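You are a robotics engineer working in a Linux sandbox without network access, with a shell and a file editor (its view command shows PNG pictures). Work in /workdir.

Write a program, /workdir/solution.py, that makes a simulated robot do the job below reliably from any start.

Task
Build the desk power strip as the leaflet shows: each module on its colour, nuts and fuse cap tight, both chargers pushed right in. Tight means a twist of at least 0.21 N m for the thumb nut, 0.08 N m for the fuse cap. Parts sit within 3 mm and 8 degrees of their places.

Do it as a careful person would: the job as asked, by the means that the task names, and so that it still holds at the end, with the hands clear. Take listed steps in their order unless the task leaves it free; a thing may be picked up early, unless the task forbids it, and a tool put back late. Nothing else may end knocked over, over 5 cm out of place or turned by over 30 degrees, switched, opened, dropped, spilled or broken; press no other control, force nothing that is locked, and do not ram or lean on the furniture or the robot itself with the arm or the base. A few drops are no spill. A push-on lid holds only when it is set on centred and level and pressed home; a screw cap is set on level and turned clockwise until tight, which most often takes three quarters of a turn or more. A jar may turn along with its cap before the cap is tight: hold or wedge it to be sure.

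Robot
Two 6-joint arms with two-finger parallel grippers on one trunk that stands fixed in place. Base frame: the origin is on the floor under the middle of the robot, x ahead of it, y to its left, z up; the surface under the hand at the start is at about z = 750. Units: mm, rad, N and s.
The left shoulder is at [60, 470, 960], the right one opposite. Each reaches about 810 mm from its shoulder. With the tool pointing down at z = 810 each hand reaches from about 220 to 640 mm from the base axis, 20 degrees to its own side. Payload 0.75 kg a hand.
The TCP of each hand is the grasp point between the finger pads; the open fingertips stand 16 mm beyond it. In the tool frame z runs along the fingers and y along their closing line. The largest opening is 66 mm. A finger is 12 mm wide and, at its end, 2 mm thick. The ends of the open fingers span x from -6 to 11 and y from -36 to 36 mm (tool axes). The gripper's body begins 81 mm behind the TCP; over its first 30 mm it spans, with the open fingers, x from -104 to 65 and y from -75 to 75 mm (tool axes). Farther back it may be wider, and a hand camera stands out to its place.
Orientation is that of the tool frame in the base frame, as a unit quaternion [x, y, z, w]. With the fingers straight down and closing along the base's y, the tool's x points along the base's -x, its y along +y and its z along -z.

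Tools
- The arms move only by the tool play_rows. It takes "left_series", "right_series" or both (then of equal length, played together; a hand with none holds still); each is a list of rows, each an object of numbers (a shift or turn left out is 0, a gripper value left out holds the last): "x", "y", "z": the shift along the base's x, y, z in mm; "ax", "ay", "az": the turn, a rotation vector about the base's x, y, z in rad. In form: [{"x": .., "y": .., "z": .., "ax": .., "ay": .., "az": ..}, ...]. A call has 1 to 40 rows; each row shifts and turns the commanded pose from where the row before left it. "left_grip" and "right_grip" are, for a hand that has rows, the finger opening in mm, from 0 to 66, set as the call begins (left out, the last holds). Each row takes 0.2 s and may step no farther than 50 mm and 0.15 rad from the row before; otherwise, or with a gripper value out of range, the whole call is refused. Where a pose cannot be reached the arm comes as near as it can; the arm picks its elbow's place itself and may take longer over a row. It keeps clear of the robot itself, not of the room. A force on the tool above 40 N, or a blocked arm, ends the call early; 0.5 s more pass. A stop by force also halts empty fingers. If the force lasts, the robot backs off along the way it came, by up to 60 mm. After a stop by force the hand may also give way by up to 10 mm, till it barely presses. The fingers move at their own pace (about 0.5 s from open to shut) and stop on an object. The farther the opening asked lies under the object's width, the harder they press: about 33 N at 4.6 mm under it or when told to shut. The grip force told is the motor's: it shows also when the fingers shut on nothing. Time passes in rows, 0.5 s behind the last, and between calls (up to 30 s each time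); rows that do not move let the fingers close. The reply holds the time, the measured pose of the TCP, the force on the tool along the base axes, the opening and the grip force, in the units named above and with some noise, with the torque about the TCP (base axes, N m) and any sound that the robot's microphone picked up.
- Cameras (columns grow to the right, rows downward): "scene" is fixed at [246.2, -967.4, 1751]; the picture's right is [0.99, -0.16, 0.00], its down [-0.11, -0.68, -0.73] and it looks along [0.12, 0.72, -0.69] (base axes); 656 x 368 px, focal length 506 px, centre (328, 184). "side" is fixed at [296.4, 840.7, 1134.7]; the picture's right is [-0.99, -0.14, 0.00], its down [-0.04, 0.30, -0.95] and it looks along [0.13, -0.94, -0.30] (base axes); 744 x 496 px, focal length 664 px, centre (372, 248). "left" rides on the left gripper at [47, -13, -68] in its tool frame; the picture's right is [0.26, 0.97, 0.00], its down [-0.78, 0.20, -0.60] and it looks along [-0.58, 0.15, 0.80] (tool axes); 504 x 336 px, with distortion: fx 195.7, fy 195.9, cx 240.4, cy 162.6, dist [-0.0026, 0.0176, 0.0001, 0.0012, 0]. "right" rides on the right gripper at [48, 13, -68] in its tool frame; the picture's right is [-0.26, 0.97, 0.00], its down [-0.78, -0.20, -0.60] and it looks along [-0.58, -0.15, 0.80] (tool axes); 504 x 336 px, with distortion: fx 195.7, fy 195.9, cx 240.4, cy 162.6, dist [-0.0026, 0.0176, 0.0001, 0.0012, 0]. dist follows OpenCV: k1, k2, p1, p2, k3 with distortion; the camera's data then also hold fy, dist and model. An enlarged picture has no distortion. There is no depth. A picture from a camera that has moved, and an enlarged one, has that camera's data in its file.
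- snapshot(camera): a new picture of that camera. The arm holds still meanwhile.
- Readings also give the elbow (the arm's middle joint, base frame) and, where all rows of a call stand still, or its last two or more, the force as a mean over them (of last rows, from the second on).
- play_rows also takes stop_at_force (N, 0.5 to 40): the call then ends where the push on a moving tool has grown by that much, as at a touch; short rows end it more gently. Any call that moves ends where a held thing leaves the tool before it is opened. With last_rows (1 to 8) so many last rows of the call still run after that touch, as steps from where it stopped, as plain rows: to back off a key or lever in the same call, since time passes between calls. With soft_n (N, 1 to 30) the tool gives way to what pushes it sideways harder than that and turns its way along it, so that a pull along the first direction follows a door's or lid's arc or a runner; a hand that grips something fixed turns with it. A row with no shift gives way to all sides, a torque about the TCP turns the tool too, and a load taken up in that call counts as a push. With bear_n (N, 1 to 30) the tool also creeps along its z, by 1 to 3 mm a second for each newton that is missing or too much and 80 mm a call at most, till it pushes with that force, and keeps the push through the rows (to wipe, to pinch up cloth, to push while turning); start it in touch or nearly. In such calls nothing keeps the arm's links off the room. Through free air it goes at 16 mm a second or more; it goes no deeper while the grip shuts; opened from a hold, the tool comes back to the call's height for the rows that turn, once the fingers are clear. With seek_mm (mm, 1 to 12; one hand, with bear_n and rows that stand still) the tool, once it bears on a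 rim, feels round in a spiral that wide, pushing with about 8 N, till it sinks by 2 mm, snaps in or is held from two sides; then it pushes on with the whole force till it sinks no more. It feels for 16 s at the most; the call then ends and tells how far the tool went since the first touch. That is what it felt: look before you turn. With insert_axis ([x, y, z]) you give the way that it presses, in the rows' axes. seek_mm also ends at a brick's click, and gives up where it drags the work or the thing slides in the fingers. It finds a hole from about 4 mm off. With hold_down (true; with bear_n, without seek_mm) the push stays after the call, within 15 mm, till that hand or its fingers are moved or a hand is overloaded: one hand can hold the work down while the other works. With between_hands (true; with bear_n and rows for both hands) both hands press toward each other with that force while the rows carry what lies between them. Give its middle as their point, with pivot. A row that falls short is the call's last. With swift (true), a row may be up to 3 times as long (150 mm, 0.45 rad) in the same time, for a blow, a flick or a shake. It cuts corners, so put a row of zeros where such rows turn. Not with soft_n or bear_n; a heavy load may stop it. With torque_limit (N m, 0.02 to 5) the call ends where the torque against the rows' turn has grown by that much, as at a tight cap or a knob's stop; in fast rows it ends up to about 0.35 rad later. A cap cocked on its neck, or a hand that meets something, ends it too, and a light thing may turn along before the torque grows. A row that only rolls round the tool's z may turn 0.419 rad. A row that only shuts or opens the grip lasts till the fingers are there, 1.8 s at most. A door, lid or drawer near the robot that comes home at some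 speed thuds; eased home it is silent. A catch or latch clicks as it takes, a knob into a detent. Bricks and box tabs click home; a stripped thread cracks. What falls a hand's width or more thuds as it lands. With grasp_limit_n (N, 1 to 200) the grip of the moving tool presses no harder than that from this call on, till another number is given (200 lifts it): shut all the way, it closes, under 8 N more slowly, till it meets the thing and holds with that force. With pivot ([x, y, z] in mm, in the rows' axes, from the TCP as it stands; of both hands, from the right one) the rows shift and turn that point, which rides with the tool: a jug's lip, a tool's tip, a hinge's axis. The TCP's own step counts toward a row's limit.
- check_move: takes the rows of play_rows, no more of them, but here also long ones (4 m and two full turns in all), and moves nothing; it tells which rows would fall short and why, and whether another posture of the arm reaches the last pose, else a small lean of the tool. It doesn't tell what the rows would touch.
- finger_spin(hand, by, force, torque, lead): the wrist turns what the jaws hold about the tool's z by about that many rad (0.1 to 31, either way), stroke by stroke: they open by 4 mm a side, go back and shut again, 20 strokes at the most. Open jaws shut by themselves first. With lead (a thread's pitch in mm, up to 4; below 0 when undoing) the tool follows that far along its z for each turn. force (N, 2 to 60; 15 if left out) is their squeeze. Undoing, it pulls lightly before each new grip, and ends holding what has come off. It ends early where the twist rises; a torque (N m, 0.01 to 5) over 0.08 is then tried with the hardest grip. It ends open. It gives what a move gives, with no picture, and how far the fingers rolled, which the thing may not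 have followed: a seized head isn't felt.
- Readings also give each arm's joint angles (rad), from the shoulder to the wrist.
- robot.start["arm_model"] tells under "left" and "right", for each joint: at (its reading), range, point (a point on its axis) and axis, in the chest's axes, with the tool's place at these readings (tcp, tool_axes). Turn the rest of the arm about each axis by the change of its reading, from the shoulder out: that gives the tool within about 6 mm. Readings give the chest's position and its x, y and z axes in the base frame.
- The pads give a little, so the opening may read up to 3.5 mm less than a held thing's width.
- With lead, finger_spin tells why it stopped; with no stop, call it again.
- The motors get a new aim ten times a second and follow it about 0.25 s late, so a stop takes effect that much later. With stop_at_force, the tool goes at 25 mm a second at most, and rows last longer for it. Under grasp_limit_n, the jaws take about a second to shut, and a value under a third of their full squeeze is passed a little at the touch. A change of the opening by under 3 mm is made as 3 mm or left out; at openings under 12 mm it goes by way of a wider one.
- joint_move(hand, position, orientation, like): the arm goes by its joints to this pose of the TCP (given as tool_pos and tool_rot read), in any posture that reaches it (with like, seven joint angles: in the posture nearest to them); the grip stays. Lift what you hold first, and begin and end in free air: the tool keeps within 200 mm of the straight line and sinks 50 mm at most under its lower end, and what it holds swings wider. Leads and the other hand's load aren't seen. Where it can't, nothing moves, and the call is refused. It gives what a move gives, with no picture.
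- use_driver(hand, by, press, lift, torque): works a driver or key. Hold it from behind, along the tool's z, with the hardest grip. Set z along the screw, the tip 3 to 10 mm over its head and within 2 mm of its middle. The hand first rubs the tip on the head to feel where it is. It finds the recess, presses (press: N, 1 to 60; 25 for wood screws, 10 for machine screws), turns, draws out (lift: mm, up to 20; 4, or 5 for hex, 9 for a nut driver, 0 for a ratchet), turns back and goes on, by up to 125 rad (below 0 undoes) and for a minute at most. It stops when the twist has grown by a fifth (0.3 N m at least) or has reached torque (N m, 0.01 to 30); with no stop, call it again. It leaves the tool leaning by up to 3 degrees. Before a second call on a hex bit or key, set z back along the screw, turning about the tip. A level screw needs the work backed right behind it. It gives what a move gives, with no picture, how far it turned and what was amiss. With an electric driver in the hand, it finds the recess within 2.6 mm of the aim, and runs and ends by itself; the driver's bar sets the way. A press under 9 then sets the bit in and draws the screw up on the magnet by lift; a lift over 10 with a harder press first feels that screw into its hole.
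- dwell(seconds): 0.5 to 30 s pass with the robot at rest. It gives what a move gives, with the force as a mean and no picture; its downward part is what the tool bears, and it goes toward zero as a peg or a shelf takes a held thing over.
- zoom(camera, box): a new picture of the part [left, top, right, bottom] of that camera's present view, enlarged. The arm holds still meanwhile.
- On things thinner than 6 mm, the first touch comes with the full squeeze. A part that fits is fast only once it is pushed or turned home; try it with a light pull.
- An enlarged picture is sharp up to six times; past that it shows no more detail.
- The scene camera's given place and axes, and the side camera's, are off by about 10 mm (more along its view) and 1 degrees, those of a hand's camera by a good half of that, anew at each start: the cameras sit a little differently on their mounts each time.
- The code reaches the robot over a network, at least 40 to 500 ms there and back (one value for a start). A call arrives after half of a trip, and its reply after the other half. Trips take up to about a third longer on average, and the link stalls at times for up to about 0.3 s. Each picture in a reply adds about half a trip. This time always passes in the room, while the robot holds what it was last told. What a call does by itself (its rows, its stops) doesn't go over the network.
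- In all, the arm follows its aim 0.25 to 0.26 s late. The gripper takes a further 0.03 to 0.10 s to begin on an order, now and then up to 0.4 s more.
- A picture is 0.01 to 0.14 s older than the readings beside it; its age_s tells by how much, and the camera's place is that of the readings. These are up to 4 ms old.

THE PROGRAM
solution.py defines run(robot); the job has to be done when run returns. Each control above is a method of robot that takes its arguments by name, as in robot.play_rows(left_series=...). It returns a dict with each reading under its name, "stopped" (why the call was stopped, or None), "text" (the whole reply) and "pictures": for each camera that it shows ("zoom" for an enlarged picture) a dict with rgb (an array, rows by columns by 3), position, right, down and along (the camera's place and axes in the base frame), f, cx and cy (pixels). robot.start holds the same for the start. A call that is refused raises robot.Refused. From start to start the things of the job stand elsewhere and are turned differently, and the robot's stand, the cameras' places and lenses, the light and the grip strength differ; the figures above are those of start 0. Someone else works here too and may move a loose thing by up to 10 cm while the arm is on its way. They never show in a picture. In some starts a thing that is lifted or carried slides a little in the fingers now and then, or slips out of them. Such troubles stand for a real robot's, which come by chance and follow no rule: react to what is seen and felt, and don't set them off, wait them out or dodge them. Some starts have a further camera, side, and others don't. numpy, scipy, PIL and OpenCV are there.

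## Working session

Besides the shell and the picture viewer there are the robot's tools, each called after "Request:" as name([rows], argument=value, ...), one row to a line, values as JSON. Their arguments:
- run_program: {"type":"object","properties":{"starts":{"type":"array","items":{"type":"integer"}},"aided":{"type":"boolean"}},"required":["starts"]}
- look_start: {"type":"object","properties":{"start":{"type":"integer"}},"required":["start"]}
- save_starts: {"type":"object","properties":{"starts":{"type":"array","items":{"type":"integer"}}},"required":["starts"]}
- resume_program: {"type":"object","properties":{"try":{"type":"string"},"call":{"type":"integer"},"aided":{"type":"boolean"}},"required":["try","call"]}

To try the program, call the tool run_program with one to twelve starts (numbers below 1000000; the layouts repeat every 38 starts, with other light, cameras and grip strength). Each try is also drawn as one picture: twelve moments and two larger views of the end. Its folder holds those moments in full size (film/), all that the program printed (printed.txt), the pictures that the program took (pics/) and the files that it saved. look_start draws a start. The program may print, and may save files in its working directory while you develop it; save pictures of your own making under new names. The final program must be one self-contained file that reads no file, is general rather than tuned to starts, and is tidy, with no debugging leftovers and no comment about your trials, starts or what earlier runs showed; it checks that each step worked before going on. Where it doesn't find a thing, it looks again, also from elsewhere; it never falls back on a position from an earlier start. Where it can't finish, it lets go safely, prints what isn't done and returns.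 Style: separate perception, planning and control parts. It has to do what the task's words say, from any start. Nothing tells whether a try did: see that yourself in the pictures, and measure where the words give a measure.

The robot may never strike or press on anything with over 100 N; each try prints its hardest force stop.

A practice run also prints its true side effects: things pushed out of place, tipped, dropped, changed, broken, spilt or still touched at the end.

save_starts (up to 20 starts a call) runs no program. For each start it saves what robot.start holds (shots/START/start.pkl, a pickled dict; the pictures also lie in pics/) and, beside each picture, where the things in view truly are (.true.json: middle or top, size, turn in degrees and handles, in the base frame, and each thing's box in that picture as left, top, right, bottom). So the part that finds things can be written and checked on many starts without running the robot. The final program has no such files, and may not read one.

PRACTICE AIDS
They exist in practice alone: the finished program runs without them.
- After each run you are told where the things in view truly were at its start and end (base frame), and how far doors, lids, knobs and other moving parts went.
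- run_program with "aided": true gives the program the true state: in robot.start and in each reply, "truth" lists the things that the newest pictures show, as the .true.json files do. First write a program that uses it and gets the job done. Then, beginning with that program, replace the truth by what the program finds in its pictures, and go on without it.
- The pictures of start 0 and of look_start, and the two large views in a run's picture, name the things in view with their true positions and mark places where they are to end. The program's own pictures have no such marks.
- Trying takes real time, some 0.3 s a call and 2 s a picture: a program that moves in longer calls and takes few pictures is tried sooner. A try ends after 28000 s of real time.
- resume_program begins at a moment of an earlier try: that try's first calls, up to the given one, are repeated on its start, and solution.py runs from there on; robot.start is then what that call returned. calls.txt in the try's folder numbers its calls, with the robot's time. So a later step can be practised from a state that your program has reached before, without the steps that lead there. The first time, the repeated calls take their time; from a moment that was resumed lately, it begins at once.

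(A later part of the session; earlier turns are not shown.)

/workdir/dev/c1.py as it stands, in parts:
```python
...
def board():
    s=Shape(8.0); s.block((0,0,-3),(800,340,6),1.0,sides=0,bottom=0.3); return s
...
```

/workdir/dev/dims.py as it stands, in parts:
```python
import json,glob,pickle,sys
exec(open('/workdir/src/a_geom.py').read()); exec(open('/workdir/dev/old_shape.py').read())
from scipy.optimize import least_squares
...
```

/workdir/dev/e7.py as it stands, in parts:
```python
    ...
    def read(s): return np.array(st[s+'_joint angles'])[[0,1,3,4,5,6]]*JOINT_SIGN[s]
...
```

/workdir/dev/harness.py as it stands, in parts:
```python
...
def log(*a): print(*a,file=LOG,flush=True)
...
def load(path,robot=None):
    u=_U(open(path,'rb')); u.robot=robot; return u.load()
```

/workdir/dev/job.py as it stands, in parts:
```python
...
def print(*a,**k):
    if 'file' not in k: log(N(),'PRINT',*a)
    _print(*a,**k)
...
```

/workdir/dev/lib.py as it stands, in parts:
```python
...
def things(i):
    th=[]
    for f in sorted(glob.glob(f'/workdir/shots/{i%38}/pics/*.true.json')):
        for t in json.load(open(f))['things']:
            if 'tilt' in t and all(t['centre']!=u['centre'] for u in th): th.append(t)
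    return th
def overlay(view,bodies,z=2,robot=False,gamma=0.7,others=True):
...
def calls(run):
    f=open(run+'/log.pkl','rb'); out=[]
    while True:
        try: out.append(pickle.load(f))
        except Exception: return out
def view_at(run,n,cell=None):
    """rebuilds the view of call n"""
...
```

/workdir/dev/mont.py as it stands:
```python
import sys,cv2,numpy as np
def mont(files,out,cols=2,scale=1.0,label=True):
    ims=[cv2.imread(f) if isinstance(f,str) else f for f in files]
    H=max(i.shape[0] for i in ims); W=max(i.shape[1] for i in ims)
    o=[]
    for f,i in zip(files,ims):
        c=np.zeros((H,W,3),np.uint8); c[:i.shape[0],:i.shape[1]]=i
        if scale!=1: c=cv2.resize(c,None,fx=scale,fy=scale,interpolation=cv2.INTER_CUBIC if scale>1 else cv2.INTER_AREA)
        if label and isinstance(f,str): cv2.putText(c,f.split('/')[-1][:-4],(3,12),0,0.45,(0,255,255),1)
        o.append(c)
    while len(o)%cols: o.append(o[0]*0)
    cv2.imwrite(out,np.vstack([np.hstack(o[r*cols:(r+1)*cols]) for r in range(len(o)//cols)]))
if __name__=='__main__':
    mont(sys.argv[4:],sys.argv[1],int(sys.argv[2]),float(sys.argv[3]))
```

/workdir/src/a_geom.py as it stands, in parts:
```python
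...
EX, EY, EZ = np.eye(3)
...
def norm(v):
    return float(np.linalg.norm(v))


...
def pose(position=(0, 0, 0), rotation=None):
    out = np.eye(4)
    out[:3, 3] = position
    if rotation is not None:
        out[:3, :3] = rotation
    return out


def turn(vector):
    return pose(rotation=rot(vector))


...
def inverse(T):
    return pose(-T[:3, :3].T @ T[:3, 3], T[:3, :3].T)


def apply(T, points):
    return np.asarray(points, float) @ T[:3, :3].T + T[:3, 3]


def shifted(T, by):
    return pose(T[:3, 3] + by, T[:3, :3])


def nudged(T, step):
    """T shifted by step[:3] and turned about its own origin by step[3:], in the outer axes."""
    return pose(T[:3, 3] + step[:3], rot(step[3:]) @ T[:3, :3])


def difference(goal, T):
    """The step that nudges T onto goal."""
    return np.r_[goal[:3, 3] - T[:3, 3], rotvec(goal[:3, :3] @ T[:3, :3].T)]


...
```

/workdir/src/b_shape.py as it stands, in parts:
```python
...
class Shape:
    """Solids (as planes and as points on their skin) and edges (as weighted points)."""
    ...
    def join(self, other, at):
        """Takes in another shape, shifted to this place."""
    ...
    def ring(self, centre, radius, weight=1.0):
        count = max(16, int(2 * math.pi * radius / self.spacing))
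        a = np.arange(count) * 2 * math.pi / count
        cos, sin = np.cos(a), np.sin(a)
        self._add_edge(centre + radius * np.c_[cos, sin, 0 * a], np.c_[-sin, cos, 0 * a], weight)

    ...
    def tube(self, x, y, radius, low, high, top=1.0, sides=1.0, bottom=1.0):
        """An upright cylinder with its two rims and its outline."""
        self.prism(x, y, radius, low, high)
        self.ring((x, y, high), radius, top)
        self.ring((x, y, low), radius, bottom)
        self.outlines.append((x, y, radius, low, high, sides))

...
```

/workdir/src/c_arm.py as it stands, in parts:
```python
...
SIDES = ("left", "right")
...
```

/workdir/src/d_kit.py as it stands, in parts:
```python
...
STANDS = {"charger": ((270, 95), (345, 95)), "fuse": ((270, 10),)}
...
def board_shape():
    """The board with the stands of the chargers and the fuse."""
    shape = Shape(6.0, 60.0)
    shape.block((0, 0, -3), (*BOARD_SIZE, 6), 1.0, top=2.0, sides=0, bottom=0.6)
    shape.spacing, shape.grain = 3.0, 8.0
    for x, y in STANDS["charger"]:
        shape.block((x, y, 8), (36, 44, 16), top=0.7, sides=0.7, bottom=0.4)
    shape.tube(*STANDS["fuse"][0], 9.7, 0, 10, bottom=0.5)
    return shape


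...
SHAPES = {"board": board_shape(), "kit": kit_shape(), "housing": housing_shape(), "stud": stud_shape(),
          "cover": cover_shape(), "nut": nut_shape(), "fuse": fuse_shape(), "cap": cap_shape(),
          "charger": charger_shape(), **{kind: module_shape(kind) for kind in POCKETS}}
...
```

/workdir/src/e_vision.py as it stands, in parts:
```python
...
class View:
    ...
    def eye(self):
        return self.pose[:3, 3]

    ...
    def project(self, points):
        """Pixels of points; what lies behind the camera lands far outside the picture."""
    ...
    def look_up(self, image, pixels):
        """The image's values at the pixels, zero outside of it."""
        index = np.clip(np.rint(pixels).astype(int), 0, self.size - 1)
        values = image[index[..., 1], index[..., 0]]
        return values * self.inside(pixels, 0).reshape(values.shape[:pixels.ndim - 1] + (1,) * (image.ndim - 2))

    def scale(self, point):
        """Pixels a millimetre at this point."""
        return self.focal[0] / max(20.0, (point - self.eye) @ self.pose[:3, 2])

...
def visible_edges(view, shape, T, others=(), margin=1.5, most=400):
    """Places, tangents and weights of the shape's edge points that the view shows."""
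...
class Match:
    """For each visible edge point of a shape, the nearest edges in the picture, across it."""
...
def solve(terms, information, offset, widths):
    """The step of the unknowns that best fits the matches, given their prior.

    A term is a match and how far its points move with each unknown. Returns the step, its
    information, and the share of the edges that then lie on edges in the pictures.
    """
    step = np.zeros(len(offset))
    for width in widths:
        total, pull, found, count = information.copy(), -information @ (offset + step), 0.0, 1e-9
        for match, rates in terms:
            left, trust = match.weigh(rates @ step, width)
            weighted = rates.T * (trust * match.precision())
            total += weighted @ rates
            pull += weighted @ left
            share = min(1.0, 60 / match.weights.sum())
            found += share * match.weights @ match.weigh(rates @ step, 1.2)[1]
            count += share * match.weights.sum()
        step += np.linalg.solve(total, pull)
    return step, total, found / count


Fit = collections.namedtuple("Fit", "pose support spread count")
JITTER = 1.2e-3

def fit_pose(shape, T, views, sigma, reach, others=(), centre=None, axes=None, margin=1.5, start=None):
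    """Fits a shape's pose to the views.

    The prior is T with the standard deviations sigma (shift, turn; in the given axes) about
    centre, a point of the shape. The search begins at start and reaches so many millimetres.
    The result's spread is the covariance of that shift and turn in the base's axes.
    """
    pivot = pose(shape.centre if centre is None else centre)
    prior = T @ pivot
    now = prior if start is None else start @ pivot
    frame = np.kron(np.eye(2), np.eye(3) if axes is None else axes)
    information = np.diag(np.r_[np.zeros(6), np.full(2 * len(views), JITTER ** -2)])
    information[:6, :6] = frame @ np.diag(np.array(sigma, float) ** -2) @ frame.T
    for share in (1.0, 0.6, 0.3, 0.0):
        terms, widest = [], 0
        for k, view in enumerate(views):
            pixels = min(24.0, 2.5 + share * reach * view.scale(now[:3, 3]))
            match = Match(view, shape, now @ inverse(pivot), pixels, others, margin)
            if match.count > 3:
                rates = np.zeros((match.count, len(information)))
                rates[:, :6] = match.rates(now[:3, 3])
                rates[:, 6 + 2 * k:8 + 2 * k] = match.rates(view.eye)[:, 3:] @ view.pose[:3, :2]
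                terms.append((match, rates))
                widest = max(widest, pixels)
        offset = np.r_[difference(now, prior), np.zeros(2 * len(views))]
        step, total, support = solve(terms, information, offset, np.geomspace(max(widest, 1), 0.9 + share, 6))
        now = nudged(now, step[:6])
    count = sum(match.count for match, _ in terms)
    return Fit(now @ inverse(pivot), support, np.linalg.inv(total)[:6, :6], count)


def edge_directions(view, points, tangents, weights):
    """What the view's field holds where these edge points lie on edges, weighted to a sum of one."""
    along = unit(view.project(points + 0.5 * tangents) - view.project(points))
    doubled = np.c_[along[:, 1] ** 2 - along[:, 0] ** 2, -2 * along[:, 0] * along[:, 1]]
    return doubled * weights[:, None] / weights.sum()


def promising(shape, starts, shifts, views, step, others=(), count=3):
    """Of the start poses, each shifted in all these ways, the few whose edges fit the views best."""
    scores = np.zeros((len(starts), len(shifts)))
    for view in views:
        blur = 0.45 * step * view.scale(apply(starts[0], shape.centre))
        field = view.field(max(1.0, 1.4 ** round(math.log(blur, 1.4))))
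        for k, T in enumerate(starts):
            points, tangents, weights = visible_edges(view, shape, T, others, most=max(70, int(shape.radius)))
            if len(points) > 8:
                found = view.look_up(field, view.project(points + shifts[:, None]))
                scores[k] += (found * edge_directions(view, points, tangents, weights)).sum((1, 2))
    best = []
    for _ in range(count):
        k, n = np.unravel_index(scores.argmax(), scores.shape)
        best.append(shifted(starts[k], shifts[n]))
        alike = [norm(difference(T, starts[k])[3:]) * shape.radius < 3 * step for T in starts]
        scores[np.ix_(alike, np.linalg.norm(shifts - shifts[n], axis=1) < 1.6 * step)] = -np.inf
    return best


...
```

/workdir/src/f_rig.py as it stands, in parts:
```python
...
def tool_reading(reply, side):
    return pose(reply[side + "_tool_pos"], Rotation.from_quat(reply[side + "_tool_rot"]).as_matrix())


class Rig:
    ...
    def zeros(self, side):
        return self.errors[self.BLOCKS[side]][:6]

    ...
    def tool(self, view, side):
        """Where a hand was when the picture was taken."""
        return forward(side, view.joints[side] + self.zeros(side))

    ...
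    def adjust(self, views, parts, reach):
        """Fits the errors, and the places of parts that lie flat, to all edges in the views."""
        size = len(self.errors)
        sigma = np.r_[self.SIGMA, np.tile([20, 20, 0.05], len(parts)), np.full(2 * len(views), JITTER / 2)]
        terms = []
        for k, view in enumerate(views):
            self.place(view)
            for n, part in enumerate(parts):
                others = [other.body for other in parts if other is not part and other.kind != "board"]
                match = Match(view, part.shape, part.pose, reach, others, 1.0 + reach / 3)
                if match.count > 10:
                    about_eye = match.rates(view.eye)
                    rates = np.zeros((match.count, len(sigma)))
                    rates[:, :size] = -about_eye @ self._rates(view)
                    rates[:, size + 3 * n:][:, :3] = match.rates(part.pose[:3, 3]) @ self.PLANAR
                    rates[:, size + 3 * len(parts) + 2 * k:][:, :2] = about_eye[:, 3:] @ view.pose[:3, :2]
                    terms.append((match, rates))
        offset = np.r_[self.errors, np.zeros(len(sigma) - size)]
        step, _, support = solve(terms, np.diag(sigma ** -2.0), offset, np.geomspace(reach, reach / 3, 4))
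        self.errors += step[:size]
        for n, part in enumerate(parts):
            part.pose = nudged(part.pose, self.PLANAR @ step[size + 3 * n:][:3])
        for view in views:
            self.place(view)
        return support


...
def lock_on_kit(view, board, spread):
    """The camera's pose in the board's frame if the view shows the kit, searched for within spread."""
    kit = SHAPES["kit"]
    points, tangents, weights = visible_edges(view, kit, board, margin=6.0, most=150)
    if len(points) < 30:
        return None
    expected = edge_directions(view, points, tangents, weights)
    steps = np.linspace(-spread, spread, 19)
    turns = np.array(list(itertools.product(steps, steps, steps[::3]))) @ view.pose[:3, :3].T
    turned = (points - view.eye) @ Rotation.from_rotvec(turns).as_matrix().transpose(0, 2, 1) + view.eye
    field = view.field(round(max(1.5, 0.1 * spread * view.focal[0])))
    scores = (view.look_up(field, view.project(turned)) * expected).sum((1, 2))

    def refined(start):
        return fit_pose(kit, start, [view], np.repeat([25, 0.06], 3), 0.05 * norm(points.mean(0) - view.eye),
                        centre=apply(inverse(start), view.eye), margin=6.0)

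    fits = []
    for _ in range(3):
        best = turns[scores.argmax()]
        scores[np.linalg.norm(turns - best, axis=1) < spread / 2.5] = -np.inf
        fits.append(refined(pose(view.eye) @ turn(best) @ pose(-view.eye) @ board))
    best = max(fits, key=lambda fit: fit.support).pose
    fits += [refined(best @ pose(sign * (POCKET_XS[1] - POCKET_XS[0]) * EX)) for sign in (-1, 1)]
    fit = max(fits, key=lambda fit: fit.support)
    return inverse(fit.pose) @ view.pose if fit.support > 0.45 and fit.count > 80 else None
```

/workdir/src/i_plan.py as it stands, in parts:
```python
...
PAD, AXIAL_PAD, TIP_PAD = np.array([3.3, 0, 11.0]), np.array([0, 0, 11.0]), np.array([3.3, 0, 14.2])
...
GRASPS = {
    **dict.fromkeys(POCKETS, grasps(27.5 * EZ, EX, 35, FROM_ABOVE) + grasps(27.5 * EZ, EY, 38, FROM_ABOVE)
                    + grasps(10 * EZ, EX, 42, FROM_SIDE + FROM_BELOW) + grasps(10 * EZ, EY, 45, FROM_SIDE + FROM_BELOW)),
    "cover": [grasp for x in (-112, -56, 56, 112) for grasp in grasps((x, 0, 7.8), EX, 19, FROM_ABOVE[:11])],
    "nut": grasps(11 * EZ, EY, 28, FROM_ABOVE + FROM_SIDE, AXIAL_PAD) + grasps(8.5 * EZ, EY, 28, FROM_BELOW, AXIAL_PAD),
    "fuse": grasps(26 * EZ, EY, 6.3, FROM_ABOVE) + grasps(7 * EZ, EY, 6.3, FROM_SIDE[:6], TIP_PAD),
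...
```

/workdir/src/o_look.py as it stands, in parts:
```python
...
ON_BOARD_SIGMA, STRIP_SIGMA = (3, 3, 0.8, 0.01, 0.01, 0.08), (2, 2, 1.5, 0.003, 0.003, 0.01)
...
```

```bash
cd /workdir; cat dev/harness.py dev/build.py; ls runs/029_start12 | head -50; tail -60 runs/029_start12/dev.txt | cut -c1-220
```

```text
# ---- development harness
import pickle,os,sys,time,traceback
np.set_printoptions(suppress=True,linewidth=200,precision=2)
class Spy:
    def __init__(s,robot):
        s._r=robot; s.start=robot.start; s.Refused=robot.Refused; s.n=0; s.pics=0; s.f=open('log.pkl','ab'); s.truth={}; s.last=None; s.note(robot.start)
    def note(s,o):
        if o.get('truth'): s.last=o['truth']
    def __getattr__(s,name):
        if name.startswith('_'): raise AttributeError(name)
        def call(**k):
            o=getattr(s._r,name)(**k); s.n+=1; s.note(o)
            e={a:b for a,b in o.items() if a!='pictures'}; e['call']=(name,k); e['n']=s.n
            e['pictures']={c:{a:b for a,b in p.items() if a!='rgb'} for c,p in o.get('pictures',{}).items()}
            pickle.dump(e,s.f); s.f.flush(); return o
        return call
LOG=open('dev.txt','a')
def log(*a): print(*a,file=LOG,flush=True)
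class _P(pickle.Pickler):
    def persistent_id(s,o):
        if isinstance(o,Spy): return 'robot'
        if isinstance(o,Shape):
            for k,v in ALLSHAPES.items():
                if v is o: return k
        if isinstance(o,type) and o.__name__ in CLASSES and o is globals().get(o.__name__): return 'class '+o.__name__
    def reducer_override(s,o):
        if isinstance(o,View): o.__dict__.pop('smooth',None)
        return NotImplemented
class _U(pickle.Unpickler):
    def persistent_load(s,k): return s.robot if k=='robot' else globals()[k[6:]] if k.startswith('class ') else ALLSHAPES[k]
CLASSES={k for k,v in list(globals().items()) if isinstance(v,type) and v.__module__==Cell.__module__}
ALLSHAPES={**SHAPES,'f-':FINGERS[-1],'f+':FINGERS[1],'pl':PALMS['left'],'pr':PALMS['right'],'link':LINK,'trunk':TRUNK[0],'fl':FEET['left'][0],'fr':FEET['right'][0]}
def save(name,obj):
    with open(name+'.pkl','wb') as f: _P(f).dump(obj)
def load(path,robot=None):
    u=_U(open(path,'rb')); u.robot=robot; return u.load()
# build.py                -> the real solution
# build.py job [resume=runs/x/c12.pkl] [upto=n] [troubles=n]  -> with logging and checkpoints
import glob,sys
src=''.join(open(f).read() for f in sorted(glob.glob('/workdir/src/[a-z]_*.py')))
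opt=dict(a.split('=') for a in sys.argv[1:] if '=' in a); names=[a for a in sys.argv[1:] if '=' not in a]
if names:
    src+=open('/workdir/dev/harness.py').read()
    src+='\nRESUME=%r; UPTO=%s; TROUBLES=%s\n'%('resume' in opt and '/workdir/'+opt['resume'],opt.get('upto',9),opt.get('troubles','MOST_TROUBLES'))
    src+=''.join(open('/workdir/dev/%s.py'%n).read() for n in names)
open('/workdir/solution.py','w').write(src)
compile(src,'solution.py','exec')
c106.pkl
c124.pkl
c135.pkl
c143.pkl
c155.pkl
c171.pkl
c188.pkl
c196.pkl
c208.pkl
c224.pkl
c245.pkl
c261.pkl
c277.pkl
c298.pkl
c309.pkl
c312.pkl
c317.pkl
c336.pkl
c339.pkl
c344.pkl
c362.pkl
c365.pkl
c370.pkl
c388.pkl
c41.pkl
c414.pkl
c426.pkl
c448.pkl
c52.pkl
c533.pkl
c545.pkl
c55.pkl
c572.pkl
c650.pkl
c66.pkl
c660.pkl
c664.pkl
c670.pkl
c674.pkl
c678.pkl
c682.pkl
c686.pkl
c697.pkl
c702.pkl
c707.pkl
c724.pkl
c750.pkl
c752.pkl
c82.pkl
c95.pkl
694   shut right 6.3 4.7 32.9
697   sight_load fuse r d [-3.2 -2.2 -8.1 -8.   1.1 -1.3] sup 0.80 48
697 PLAN fuse 13.0 [272   8  48] pass:l83/w6 seat:l0/w6
697 HAND_OVER 
700   sight_load fuse r d [ 0.3 -6.9 -0.6 -0.2 -0.1 -0.1] sup 0.67 8
700 PRINT Trying again: the fuse is not in the fingers as it was.
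702 SET_DOWN 
707 INSPECT fuse
713   inspect fuse True score 0.43 [   9. -120.    1.] tilt 94
713   inspect fuse False score 0.71 [   0. -110.   16.] tilt 1
713 PLAN fuse 13.0 [   0 -110   16] pick:l0/w6 seat:l0/w6
716   sight_loose fuse l d [ 0.7 -0.1 -1.5 -0.1 -0.4  0. ] sup 0.77 128
718   sight_loose fuse l d [ 0.4 -0.2 -1.   0.   0.1 -0. ] sup 0.83 126
721   shut left 6.3 4.9 33.0
724   sight_load fuse l d [-0.3  0.2  1.1  0.7 -1.2  0. ] sup 0.88 45
724 PLAN fuse 13.0 [   2 -109   57] seat:l1/w6
727   witness [-162. -135.  103.]
729   sight_strip strip l d [-2.9 -0.9  0.3 -0.  -0.1  0.5] sup 0.72 240
729   sight_strip fuse module l d [ 0.1  0.1 -0.1] sup 0.88 185
729   sight_strip strip r d [ 0.8 -1.4 -0.7 -0.5 -0.5  0. ] sup 0.66 371
729   sight_strip fuse module r d [ 0.7  0.6 -0.2] sup 0.73 127
729   sight_load fuse l+r d [-0.5  0.4  1.5 -0.8  0.1 -0. ] sup 0.76 114
729   go 0.0 at [ 0.   2.5 98. ] [ 0.3 -0.8 -0.3] off 2.5 Fz -4.1
730   go 78.2 at [-1.1  0.9 80.6] [ 0.4 -0.4  0.3] off 1.4 Fz 4.6
732   sight_strip strip l d [-0.5 -0.   1.   0.  -0.1  0.1] sup 0.72 209
732   sight_strip fuse module l d [ 0.2  0.1 -0.1] sup 0.87 168
732   sight_strip strip r d [ 1.2 -1.3 -0.9 -0.4 -0.4  0. ] sup 0.62 252
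732   sight_strip fuse module r d [ 0.6  0.5 -0.2] sup 0.73 158
732   sight_load fuse l+r d [-0.4 -0.1  0.5  0.7 -0.3  0. ] sup 0.82 112
732   go 0.0 at [-1.1  0.8 80.4] [0.6 0.4 0.2] off 1.4 Fz 4.6
733   go 71.2 at [-0.4 -0.9 69.7] [-0.1  0.4 -0.2] off 0.9 Fz 2.8
735   sight_strip strip l d [-0.2 -0.3  0.7 -0.  -0.1  0. ] sup 0.70 189
735   sight_strip fuse module l d [ 0.2  0.  -0.1] sup 0.83 149
735   sight_strip strip r d [ 1.3 -1.2 -0.9 -0.4 -0.4  0.1] sup 0.57 268
735   sight_strip fuse module r d [ 0.6  0.6 -0.2] sup 0.70 160
735   sight_load fuse l+r d [ 0.2  0.2 -0.2 -0.7  0.5 -0. ] sup 0.77 114
735   go 0.0 at [-0.2 -1.2 69. ] [-0.7 -0.2 -0.2] off 1.2 Fz 2.8
736   go 67.2 at [-0.6 -1.4 68.2] [-0.8 -0.2  0.4] off 1.5 Fz 0.9
737   go 64.7 at [ 0.   2.  64.4] [ 0.3  0.4 -0.2] off 2.0 Fz 2.3
738   go 68.2 at [ 0.6 -1.  64.4] [ 0.   0.2 -0.1] off 1.2 Fz -4.9
739   go 64.7 at [ 1.2 -1.9 65.6] [-0.3 -0.1 -0.2] off 2.3 Fz -5.7
740   go 68.2 at [-0.5 -0.2 67.7] [-0.3 -0.1  0.2] off 0.6 Fz -7.2
741   go 64.7 at [-1.3  0.9 65.8] [ 0.2 -0.1  0.2] off 1.6 Fz 0.8
742   go 68.2 at [-0.8 -1.4 66.3] [-0.2  0.1  0.2] off 1.6 Fz -3.8
743   go 60.2 at [ 1.1  0.6 63.9] [ 0.2 -0.1 -0.3] off 1.3 Fz 3.4
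744   go 55.2 at [ 0.3 -0.3 57.8] [ 0.1  0.1 -0.3] off 0.4 Fz 4.3
745   go 45.5 at [ 0.4  0.  48.3] [ 0.1  0.1 -0.1] off 0.4 Fz 4.8
747   sight_strip strip l d [ 0.1 -0.2  0.5  0.1  0.1  0.1] sup 0.67 176
747   sight_strip fuse module l d [ 0.2 -0.  -0.1] sup 0.78 116
747   sight_strip strip r d [ 1.2 -0.9 -0.6 -0.4 -0.3  0.2] sup 0.57 271
747   sight_strip fuse module r d [ 0.7  0.7 -0.3] sup 0.62 140
747   sight_load fuse l+r d [ 0.1 -0.   0.   0.2  0.2 -0. ] sup 0.99 5
747 PRINT Trying again: the fuse is not in the fingers as it was.
750 SET_DOWN 
750 PRINT Trying again: no free way for the left hand.
752 SET_DOWN 
752 PRINT Trying again: no free way for the left hand.
754 PRINT Giving up: the fuse could not be fitted.
757 SET_DOWN 
763 PRINT Not done: cap, charger, charger, fuse.
```

```bash
cd /workdir; awk '$1>=650 && $1<=700' runs/029_start12/dev.txt | cut -c1-170; ls runs/029_start12/o | awk -F_ '$1>=650 && $1<=702' | tr '\n' ' '; python3 dev/mont.py /tmp/m.jpg 3 0.9 runs/029_start12/o/{0663,0689,0691,0697,0700,0724}_fuse.jpg
```

```text
650 INSPECT fuse
656   inspect fuse True score 0.45 [269.  11.  18.] tilt 2
656   inspect fuse False score 0.55 [264.  11.  12.] tilt 179
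656 PLAN fuse 13.0 [264  11  12] pick:r1/w6 pass:l90/w6 seat:l0/w6
659   sight_loose fuse r d [ 0.9 -5.8 -1.2  2.2 -3.3  0.3] sup 0.74 80
660 PLAN fuse 13.0 [269  13  10] pick:r6/w6 pass:l86/w6 seat:l0/w6
663   sight_loose fuse r d [  1.3  -0.   -0.1   0.9 -11.8  -0.5] sup 0.89 81
664 PLAN fuse 13.0 [269  16  11] pick:r4/w6 pass:l83/w6 seat:l0/w6
667   sight_loose fuse r d [-0.2 -0.5  0.7 -3.  -1.6 -3.5] sup 0.84 85
669   sight_loose fuse r d [-5.8  1.3 -0.  -1.4 -3.6 -1.2] sup 0.90 82
670 PLAN fuse 13.0 [269  11  12] pick:r1/w6 pass:l83/w6 seat:l0/w6
673   sight_loose fuse r d [ -0.2   0.4   0.2  -1.5  -0.6 -12.5] sup 0.88 85
674 PLAN fuse 13.0 [270  11  12] pick:r2/w6 pass:l83/w6 seat:l0/w6
677   sight_loose fuse r d [  0.5   0.9   0.2  -0.5   0.3 -11.5] sup 0.84 84
678 PLAN fuse 13.0 [270  11  12] pick:r2/w6 pass:l83/w6 seat:l0/w6
681   sight_loose fuse r d [  0.4   1.1   1.   -0.4   0.7 -11.7] sup 0.84 85
682 PLAN fuse 13.0 [270  10  13] pick:r2/w6 pass:l83/w6 seat:l0/w6
685   sight_loose fuse r d [  0.7   0.6  -1.5   0.    0.1 -10.6] sup 0.83 82
686 PLAN fuse 13.0 [270  10  12] pick:r2/w6 pass:l83/w6 seat:l0/w6
689   sight_loose fuse r d [ 0.7  0.9  1.1 -2.   2.4 -4.8] sup 0.87 91
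691   sight_loose fuse r d [ 0.7  0.3 -0.4  0.2  1.3 -2.1] sup 0.73 86
694   shut right 6.3 4.7 32.9
697   sight_load fuse r d [-3.2 -2.2 -8.1 -8.   1.1 -1.3] sup 0.80 48
697 PLAN fuse 13.0 [272   8  48] pass:l83/w6 seat:l0/w6
697 HAND_OVER 
700   sight_load fuse r d [ 0.3 -6.9 -0.6 -0.2 -0.1 -0.1] sup 0.67 8
700 PRINT Trying again: the fuse is not in the fingers as it was.
0654_i0.jpg 0654_i1.jpg 0656_i0.jpg 0656_i1.jpg 0659_fuse.jpg 0663_fuse.jpg 0667_fuse.jpg 0669_fuse.jpg 0673_fuse.jpg 0677_fuse.jpg 0681_fuse.jpg 0685_fuse.jpg 0689_fuse.jpg 0691_fuse.jpg 0697_fuse.jpg 0700_fuse.jpg 
```

View /tmp/m.jpg

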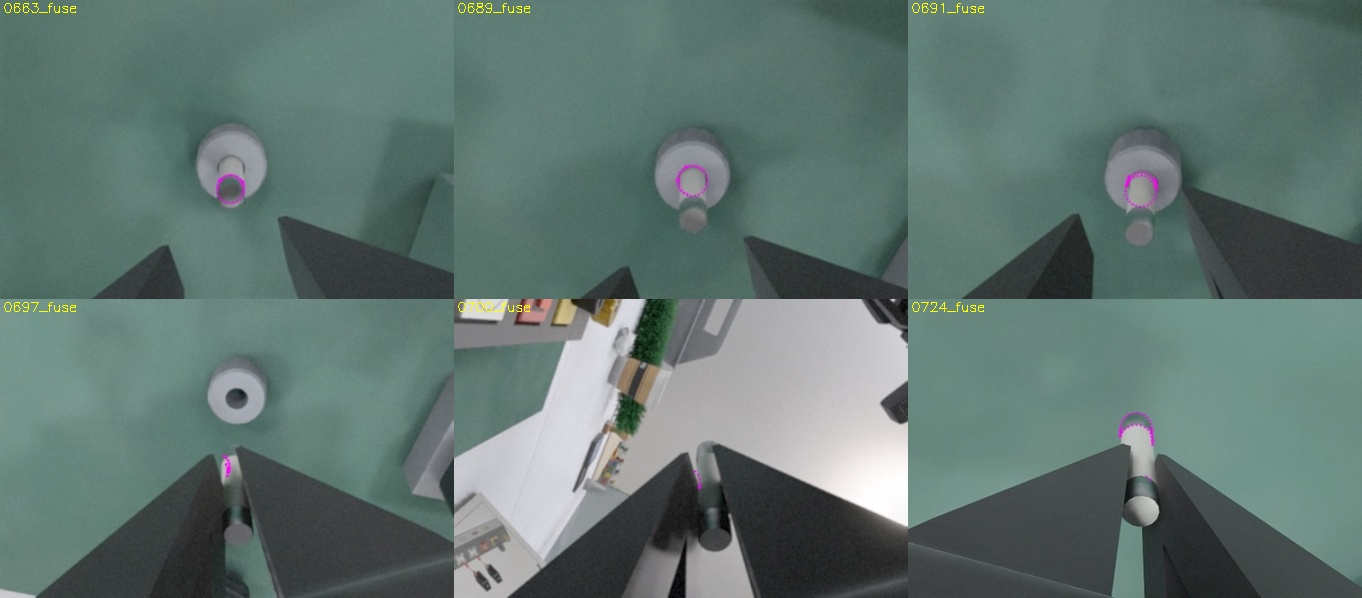

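```bash
cd /workdir; cat > dev/t24.py <<'EOF'
exec(open('/workdir/dev/lib.py').read())
run='runs/029_start12'; ims=[]
for n in (654,656,659,691):
    cell,v=view_at(run,n)
    T=cell.board.pose@pose((270,10,0))
    comp=Shape(1.0); comp.tube(0,0,9.7,0,10,bottom=0.5); stand=copy.deepcopy(comp); comp.join(SHAPES['fuse'],np.zeros(3))
    f=fit_pose(comp,T,[v],ON_BOARD_SIGMA,5)
    g=fit_pose(SHAPES['fuse'],f.pose,[v],(0.4,0.4,0.4,0.02,0.02,0.01),1,[(stand,f.pose)])
    print(n,f.support,f.count,difference(f.pose,T),g.support,g.count,difference(g.pose,f.pose))
    im=overlay(v,[(comp,f.pose)],z=4); c=(v.project(apply(f.pose,16*EZ))*4).astype(int); r=int(22*v.scale(f.pose[:3,3])*4)
    im0=overlay(v,[],z=4)
    for i in (im0,im): ims.append(cv2.resize(i[max(0,c[1]-r):c[1]+r,max(0,c[0]-r):c[0]+r],(330,330)))
cv2.imwrite('/tmp/m.jpg',np.vstack([np.hstack(ims[0::2]),np.hstack(ims[1::2])]))
EOF
export OMP_NUM_THREADS=1; python3 dev/t24.py; grep -h -B3 -A3 "left the" runs/029_start*/dev.txt | cut -c1-200 | head -60
```

```text
654 0.4982128422860409 190 [ 3.44 -1.23 -1.53 -0.01 -0.02  0.  ] 0.6450155000628315 93 [-0.23  0.05 -0.28  0.    0.01 -0.  ]
656 0.5660495026038325 189 [ 2.19  3.84 -1.6  -0.01 -0.02  0.01] 0.6980222750757109 92 [ 0.04 -0.23 -0.27 -0.01 -0.   -0.  ]
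659 0.6225006999100584 186 [ 3.44  0.15 -2.2  -0.   -0.01  0.  ] 0.7565434864446446 92 [-0.14  0.01 -0.33 -0.    0.01 -0.  ]
691 0.6421196148700358 178 [ 1.87 -2.88 -3.13  0.   -0.   -0.  ] 0.7294034587657591 94 [-0.17 -0.23 -0.02 -0.01  0.01 -0.  ]
49   shut left 38 36.9 32.8
52   sight_load fuse module l d [-0.7  0.3 -5.2  0.1  0.3 -0. ] sup 0.84 244
52 PLAN fuse module 13.0 [-276   20   61] seat:l0/w38
53 PRINT Trying again: the fuse module has left the left hand.
55 PLAN switch module 13.0 [  48 -150   18] pick:l0/w38 seat:l0/w38
58   sight_loose switch module l d [ 0.6 -0.  -0.2 -0.1  0.2  0.1] sup 0.87 326
60   sight_loose switch module l d [-0.1  0.   0.   0.1  0.  -0. ] sup 0.88 324
--
85   sight_loose socket module l d [-0.9  0.1  1.6 -0.3 -0.2 -0.1] sup 0.88 318
87   sight_loose socket module l d [-0.2  0.1  0.  -0.1 -0.2 -0. ] sup 0.87 318
90   shut left 38 37.2 32.3
92 PRINT Trying again: the socket module has left the left hand.
95 PLAN socket module 13.0 [ -83 -163   17] pick:l0/w38 seat:l0/w38
98   sight_loose socket module l d [-0.1  0.3  1.2 -0.2 -0.2 -0.2] sup 0.85 319
100   sight_loose socket module l d [-0.2  0.  -0.2 -0.2 -0.1 -0.1] sup 0.84 318
```

View /tmp/m.jpg

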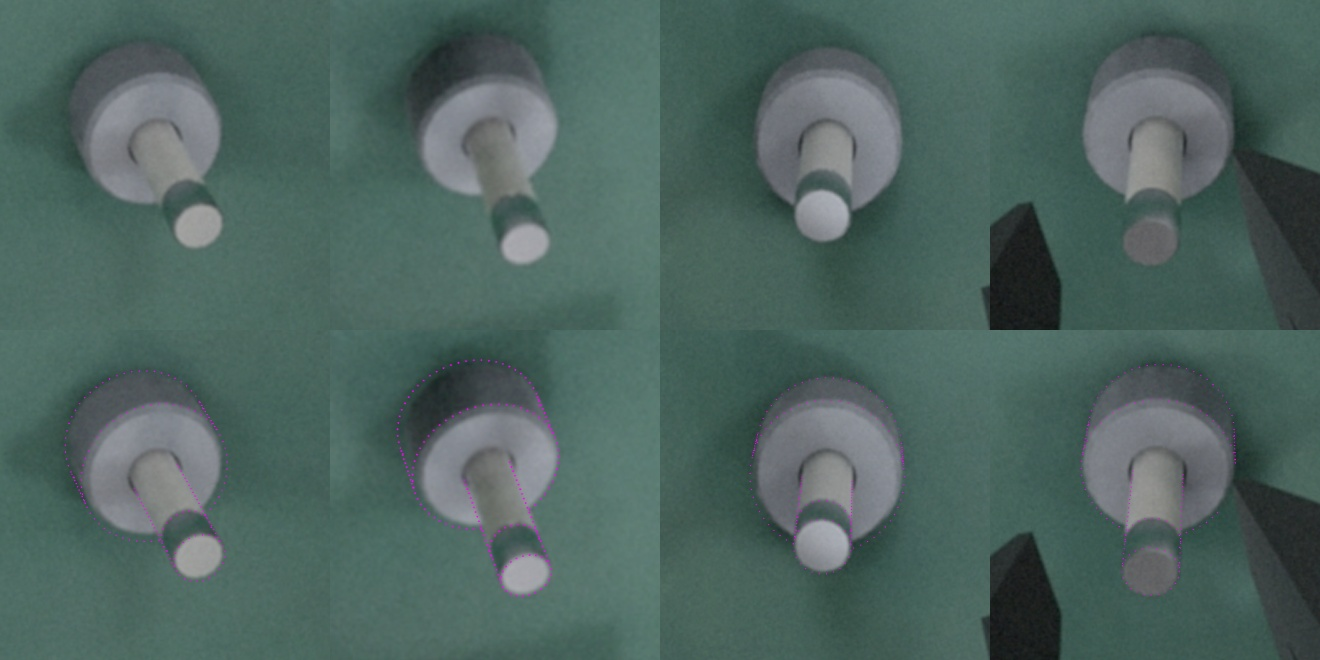

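```bash
cd /workdir; cat > dev/t24.py <<'EOF'
exec(open('/workdir/dev/lib.py').read())
run='runs/029_start12'; ims=[]
V=[view_at(run,n) for n in (654,656,659,673,691)]; cell=V[0][0]; V=[v for c,v in V]
T=cell.board.pose@pose((270,10,0))
res=[]
for r in (8.6,9.0,9.4):
  for h in (9,10,11,12):
    for z in (0,1,2):
        comp=Shape(1.0); comp.tube(0,0,r,0,h-0.6,top=0.3,bottom=0.5); comp.ring((0,0,h),r-0.6); comp.ring((0,0,h),3.55,0.5); comp.join(SHAPES['fuse'],z*EZ)
        f=fit_pose(comp,T,V,(3,3,.8,.01,.01,.01),4)
        res.append((f.support,r,h,z,difference(f.pose,T)[:3],comp))
res.sort(key=lambda r:-r[0])
for r in res[:8]: print(r[:5])
comp=res[0][5]
for v in V:
    f=fit_pose(comp,T,[v],ON_BOARD_SIGMA,5); print(f.support,difference(f.pose,T)[:3],(v.eye-T[:3,3]))
print([t for t in things(12) if 'fuse' in t['name']])
EOF
export OMP_NUM_THREADS=1; python3 dev/t24.py
```

```text
(np.float64(0.6398279282289209), 9.0, 10, 0, array([ 1.55, -0.31,  2.02]))
(np.float64(0.6305649374650184), 9.0, 11, 1, array([ 1.63, -0.33,  1.05]))
(np.float64(0.6213212973874347), 9.0, 12, 2, array([ 1.61, -0.31,  0.15]))
(np.float64(0.6193219414126776), 9.0, 11, 0, array([ 1.53, -0.36,  1.08]))
(np.float64(0.6110549965903876), 9.0, 10, 1, array([ 1.66, -0.36,  1.69]))
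(np.float64(0.6108940448803866), 9.0, 12, 1, array([ 1.48, -0.34,  0.18]))
(np.float64(0.6032890422313312), 9.0, 11, 2, array([ 1.76, -0.38,  0.7 ]))
(np.float64(0.6032813254278286), 9.0, 12, 0, array([ 1.32, -0.19,  0.59]))
0.7022836286675889 [ 2.01 -0.75  0.39] [-115.42   33.01  209.16]
0.6740345612814073 [1.65 2.91 0.05] [  16.7  -142.17  197.4 ]
0.7143972276158495 [ 1.85 -0.26  1.13] [-46.2  -13.08 148.76]
0.6827008592698687 [ 1.84 -0.49  0.95] [-50.49  20.44 148.55]
0.6411101623787319 [ 1.43 -0.87  0.72] [ -7.86  61.47 122.14]
[{'name': 'fuse module', 'centre': [436.0, 319.0, 780.0], 'size': [42.0, 45.0, 48.0], 'yaw': -45.0, 'tilt': 0, 'foot_top_z': [756.0, 804.0], 'box': [156, 41, 198, 85]}, {'name': 'fuse', 'centre': [412.0, -228.0, 772.0], 'size': [6.0, 6.0, 32.0], 'yaw': -91.0, 'tilt': 0, 'foot_top_z': [756.0, 788.0]}, {'name': 'fuse cap', 'centre': [409.0, -320.0, 769.0], 'size': [26.0, 26.0, 36.0], 'yaw': 129.0, 'tilt': 90, 'foot_top_z': [756.0, 782.0]}]
```

```bash
cd /workdir; cat > dev/t25.py <<'EOF'
exec(open('/workdir/dev/lib.py').read())
for run in sys.argv[1:]:
    L=calls(run); cell,_=load(sorted(glob.glob(run+'/c*.pkl'))[0]); rd={}; out=[]
    for i,e in enumerate(L):
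        if e['pictures'] and e['call'][0] in('zoom','snapshot') and e['call'][1]['camera'] in SIDES and 'left_tool_pos' in rd:
            s=e['call'][1]['camera']; p=list(e['pictures'].values())[0]
            cam=tool_reading(rd,s)@cell.rig.mounts[s]
            d=np.array(p['position'])-cam[:3,3]
            out.append((e['n'],s[0],norm(d),p.get('age_s'),len(L[i-1]['call'][1].get(s+'_series',[]))))
        rd.update({k:v for k,v in e.items() if k!='pictures'})
    D=np.array([o[2] for o in out]); print(run,len(D),np.percentile(D,[50,80,90,95,100]))
    print([(o[0],o[1],round(o[2],1),o[3],o[4]) for o in out if o[2]>1.5 or o[0] in(654,656)])
print(L[40].keys(), L[40]['text'][:600])
EOF
export OMP_NUM_THREADS=1; python3 dev/t25.py runs/029_start12 runs/029_start0 runs/029_start5 | cut -c1-1500; sed -n 653,657p runs/029_start12/calls.txt | cut -c1-200
```

```text
runs/029_start12 173 [0.6  0.96 1.18 1.29 1.61]
[(30, 'l', 1.5, 0.044, 5), (36, 'l', 1.6, 0.054, 10), (654, 'r', 0.5, 0.022, 17), (656, 'r', 0.3, 0.026, 22)]
runs/029_start0 149 [0.72 1.28 1.58 1.84 3.19]
[(30, 'l', 1.9, 0.03, 6), (107, 'l', 1.5, 0.045, 3), (119, 'r', 3.2, 0.039, 2), (153, 'l', 1.5, 0.025, 20), (155, 'l', 1.5, 0.026, 2), (157, 'l', 1.6, 0.037, 1), (167, 'l', 1.7, 0.053, 6), (171, 'l', 1.9, 0.046, 3), (307, 'l', 1.5, 0.029, 18), (340, 'l', 1.8, 0.03, 23), (343, 'l', 1.6, 0.045, 0), (346, 'l', 1.6, 0.023, 0), (353, 'l', 1.6, 0.023, 0), (507, 'l', 1.6, 0.038, 23), (530, 'l', 1.9, 0.031, 16), (552, 'l', 1.9, 0.05, 16), (589, 'l', 1.6, 0.046, 27), (593, 'l', 1.7, 0.026, 27), (601, 'l', 1.7, 0.056, 12), (616, 'l', 1.9, 0.04, 34), (622, 'l', 1.9, 0.055, 9), (628, 'l', 1.9, 0.035, 17)]
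runs/029_start5 101 [0.58 0.78 0.97 1.07 2.49]
[(124, 'r', 2.5, 0.035, 2)]
dict_keys(['stopped', 'text', '1.45 times; it has an f, cx and cy of its own', 'call', 'n', 'pictures']) 1.45 times; it has an f, cx and cy of its own
653 1421.4 s play_rows
654 1421.7 s zoom
655 1427.2 s play_rows
656 1427.5 s zoom
657 1431.9 s play_rows
```

```bash
cd /workdir; python3 - <<'EOF'
import re
def sub(path,a,b,count=1):
    s=open(path).read(); assert a in s,(path,a); open(path,'w').write(s.replace(a,b,count))
sub('src/e_vision.py','''def fit_pose(shape, T, views, sigma, reach, others=(), centre=None, axes=None, margin=1.5, start=None):
    """Fits a shape's pose to the views.

    The prior is T with the standard deviations sigma (shift, turn; in the given axes) about
    centre, a point of the shape. The search begins at start and reaches so many millimetres.
    The result's spread is the covariance of that shift and turn in the base's axes.
    """
    pivot = pose(shape.centre if centre is None else centre)
    prior = T @ pivot
    now = prior if start is None else start @ pivot
    frame = np.kron(np.eye(2), np.eye(3) if axes is None else axes)
    information = np.diag(np.r_[np.zeros(6), np.full(2 * len(views), JITTER ** -2)])
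    information[:6, :6] = frame @ np.diag(np.array(sigma, float) ** -2) @ frame.T
    for share in (1.0, 0.6, 0.3, 0.0):
        terms, widest = [], 0
        for k, view in enumerate(views):
            pixels = min(24.0, 2.5 + share * reach * view.scale(now[:3, 3]))
            match = Match(view, shape, now @ inverse(pivot), pixels, others, margin)
''','''def fit_pose(shape, T, views, sigma, reach, others=(), centre=None, axes=np.eye(3), margin=1.5, jitter=JITTER):
    """Fits a shape's pose to the views, searching within so many millimetres.

    The prior is T with the standard deviations sigma (shift, turn; in the given axes) about
    centre, a point of the shape. Each view's aim may be off by an angle of about jitter.
    """
    pivot = pose(shape.centre if centre is None else centre)
    now = prior = T @ pivot
    frame, aims = np.kron(np.eye(2), axes), np.zeros((len(views), 2))
    information = np.diag(np.r_[np.zeros(6), np.full(aims.size, jitter ** -2)])
    information[:6, :6] = frame @ np.diag(np.array(sigma, float) ** -2) @ frame.T
    for share in (1.0, 0.6, 0.3, 0.0):
        terms, widest = [], 0
        for k, view in enumerate(views):
            pixels = min(24.0, 2.5 + share * reach * view.scale(now[:3, 3]))
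            seen = swung(now @ inverse(pivot), view.eye, view.pose[:3, :2] @ aims[k])
            match = Match(view, shape, seen, pixels, others, margin)
''')
sub('src/e_vision.py','''        offset = np.r_[difference(now, prior), np.zeros(2 * len(views))]
        step, total, support = solve(terms, information, offset, np.geomspace(max(widest, 1), 0.9 + share, 6))
        now = nudged(now, step[:6])
    count = sum(match.count for match, _ in terms)
    return Fit(now @ inverse(pivot), support, np.linalg.inv(total)[:6, :6], count)
''','''        offset = np.r_[difference(now, prior), aims.ravel()]
        step, support = solve(terms, information, offset, np.geomspace(max(widest, 1), 0.9 + share, 6))
        now, aims = nudged(now, step[:6]), aims + step[6:].reshape(aims.shape)
    return Fit(now @ inverse(pivot), support, sum(match.count for match, _ in terms))
''')
sub('src/e_vision.py','''"pose support spread count")''','''"pose support count")''')
sub('src/e_vision.py','''    A term is a match and how far its points move with each unknown. Returns the step, its
    information, and the share of the edges that then lie on edges in the pictures.''','''    A term is a match and how far its points move with each unknown. Returns the step and
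    the share of the edges that then lie on edges in the pictures.''')
sub('src/e_vision.py','return step, total, found / count','return step, found / count')
sub('src/f_rig.py','step, _, support = solve','step, support = solve')
sub('src/f_rig.py','refined(pose(view.eye) @ turn(best) @ pose(-view.eye) @ board)','refined(swung(board, view.eye, best))')
sub('src/a_geom.py','''def difference(goal, T):''','''def swung(T, point, vector):
    """T turned about a point."""
    return pose(point) @ turn(vector) @ pose(-point) @ T


def difference(goal, T):''')
s=open('src/e_vision.py').read()
s=s[:s.index('def promising(')]+'''def promising(shape, starts, shifts, views, step, others=(), count=3, margin=1.5):
    """Of the start poses, each shifted in all these ways, the few whose edges fit the views best."""
    scores = np.zeros((len(starts), len(shifts)))
    for view in views:
        blur = 0.45 * step * view.scale(apply(starts[0], shape.centre))
        field = view.field(max(1.0, 1.4 ** round(math.log(blur, 1.4))))
        for k, T in enumerate(starts):
            points, tangents, weights = visible_edges(view, shape, T, others, margin, max(70, int(shape.radius)))
            if len(points) > 8:
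                found = view.look_up(field, view.project(points + shifts[:, None]))
                scores[k] += (found * edge_directions(view, points, tangents, weights)).sum((1, 2))
    best = []
    for _ in range(count):
        k, n = np.unravel_index(scores.argmax(), scores.shape)
        best.append(shifted(starts[k], shifts[n]))
        alike = [norm(difference(T, starts[k])[3:]) * shape.radius < 3 * step for T in starts]
        scores[np.ix_(alike, np.linalg.norm(shifts - shifts[n], axis=1) < 1.6 * step)] = -np.inf
    return best


def steps_within(spread, step):
    count = int(spread / step)
    return np.arange(-count, count + 1) * step


def best_fit(fits, favour=0.0):
    """The fit that the edges bear out best; one that is mostly out of sight counts for less."""
    support, count = np.array([(fit.support, fit.count) for fit in fits]).T
    support[0] += favour
    return fits[int(np.argmax(support * np.minimum(1.0, (count + 1) / (0.8 * count.max() + 1)) ** 0.4))]


def track(shape, T, views, sigma, spread, sweep, others=(), centre=None, axes=np.eye(3), **options):
    """Fits a shape that may have slid in the plane of the first two axes.

    It may have gone by spread along them and turned by sweep about the third. A fit that lies
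    away from T has to be clearly the better one.
    """
    centre = shape.centre if centre is None else centre
    step = max(1.5, spread / 7)
    angles = steps_within(sweep, max(sweep / 4, 1.5 * step / shape.radius))
    starts = [swung(T, apply(T, centre), angle * axes[:, 2]) for angle in angles]
    shifts = np.array(list(itertools.product(steps_within(spread, step), repeat=2))) @ axes[:, :2].T
    starts = [T] + promising(shape, starts, shifts, views, step, others, 2, options.get("margin", 1.5))
    return best_fit([fit_pose(shape, start, views, sigma, 1.5 * step, others, centre, axes, **options)
                     for start in starts], 0.03)
'''
open('src/e_vision.py','w').write(s)
sub('src/d_kit.py','shape.tube(*STANDS["fuse"][0], 9.7, 0, 10, bottom=0.5)','shape.tube(*STANDS["fuse"][0], 9, 0, 10, bottom=0.5)')
EOF
cat > dev/t24.py <<'EOF'
exec(open('/workdir/dev/lib.py').read())
ims=[]
for run,n,side in (('runs/029_start12',697,'right'),('runs/029_start12',700,'right'),('runs/029_start12',724,'left'),('runs/029_start12',729,'left')):
    cell,v=view_at(run,n); tool=cell.rig.tool(v,side); sh=SHAPES['fuse']
    grip=inverse(GRASPS['fuse'][0].tool)
    for dz in (0,3,-3):
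      for margin in (0.0,0.3):
        f=track(sh,tool@pose(dz*EZ)@grip,[v],(2,2,1,.03,.03,.06),9,.25,[],apply(inverse(grip),PAD),tool[:3,[2,0,1]],margin=margin)
        print(n,dz,margin,'%.2f'%f.support,f.count,difference(inverse(tool)@f.pose@pose(26*EZ),grip@pose(26*EZ))*(1,1,1,57,57,57))
    im=cv2.resize((255*(v.rgb[...,::-1]/255.)**.7).astype(np.uint8),None,fx=3,fy=3,interpolation=cv2.INTER_CUBIC)
    for p in (v.project(visible_edges(v,sh,f.pose,[],0.3)[0])+.5)*3: cv2.circle(im,tuple(p.astype(int)),2,(255,0,255),-1)
    c=(v.project(apply(f.pose,20*EZ))*3).astype(int); r=240
    ims.append(cv2.resize(im[max(0,c[1]-r):c[1]+r,max(0,c[0]-r):c[0]+r],(340,340)))
cv2.imwrite('/tmp/m.jpg',np.hstack(ims))
EOF
export OMP_NUM_THREADS=1; python3 dev/t24.py
```

```text
697 0 0.0 0.68 80 [-8.21 -0.63  0.25 -0.38  3.16  0.02]
697 0 0.3 0.69 60 [-6.05 -0.29 -3.06  1.38 -5.7   0.04]
697 3 0.0 0.75 73 [-9.24 -0.77  1.07  1.55 -3.51  0.07]
697 3 0.3 0.75 58 [-9.42 -0.77  1.3   1.55 -3.41  0.07]
697 -3 0.0 0.73 73 [-7.29 -0.5  -1.45  1.43 -4.88  0.03]
697 -3 0.3 0.67 66 [-8.1  -0.6   0.06 -0.35  2.97  0.02]
700 0 0.0 0.81 77 [-9.36 -0.88  2.12 -0.18  3.52  0.01]
700 0 0.3 0.82 66 [-9.36 -0.88  2.13 -0.14  3.45  0.01]
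700 3 0.0 0.81 77 [-9.36 -0.88  2.12 -0.18  3.52  0.01]
700 3 0.3 0.82 66 [-9.36 -0.88  2.13 -0.14  3.45  0.01]
700 -3 0.0 0.82 77 [-9.65 -0.92  2.51 -0.16  3.73  0.01]
700 -3 0.3 0.83 66 [-9.69 -0.93  2.57 -0.14  3.7   0.01]
724 0 0.0 0.84 78 [-0.41  0.65  1.88  0.04  1.78 -0.  ]
724 0 0.3 0.84 71 [ 0.12  0.45  0.84 -0.04  1.43  0.  ]
724 3 0.0 0.85 76 [-0.87  0.85  2.78  0.24  2.08 -0.01]
724 3 0.3 0.86 72 [ 0.06  0.5   2.94 -0.7  -0.31 -0.  ]
724 -3 0.0 0.84 80 [ 0.11  0.43  0.87 -0.15  1.45  0.  ]
724 -3 0.3 0.84 72 [ 0.59  0.26 -0.1  -0.24  1.16  0.  ]
729 0 0.0 0.78 79 [-0.14  0.53  1.14  0.17  1.65 -0.  ]
729 0 0.3 0.83 70 [-0.07  0.62  0.98  0.43  1.44 -0.01]
729 3 0.0 0.84 75 [-1.    1.05  2.97  1.1   2.6  -0.04]
729 3 0.3 0.85 69 [-0.98  1.03  2.89  1.06  2.64 -0.04]
729 -3 0.0 0.74 85 [ 1.7  -0.37 -3.22 -2.45 -3.92 -0.13]
729 -3 0.3 0.78 75 [ 1.78 -0.39 -3.36 -2.46 -3.97 -0.13]
```

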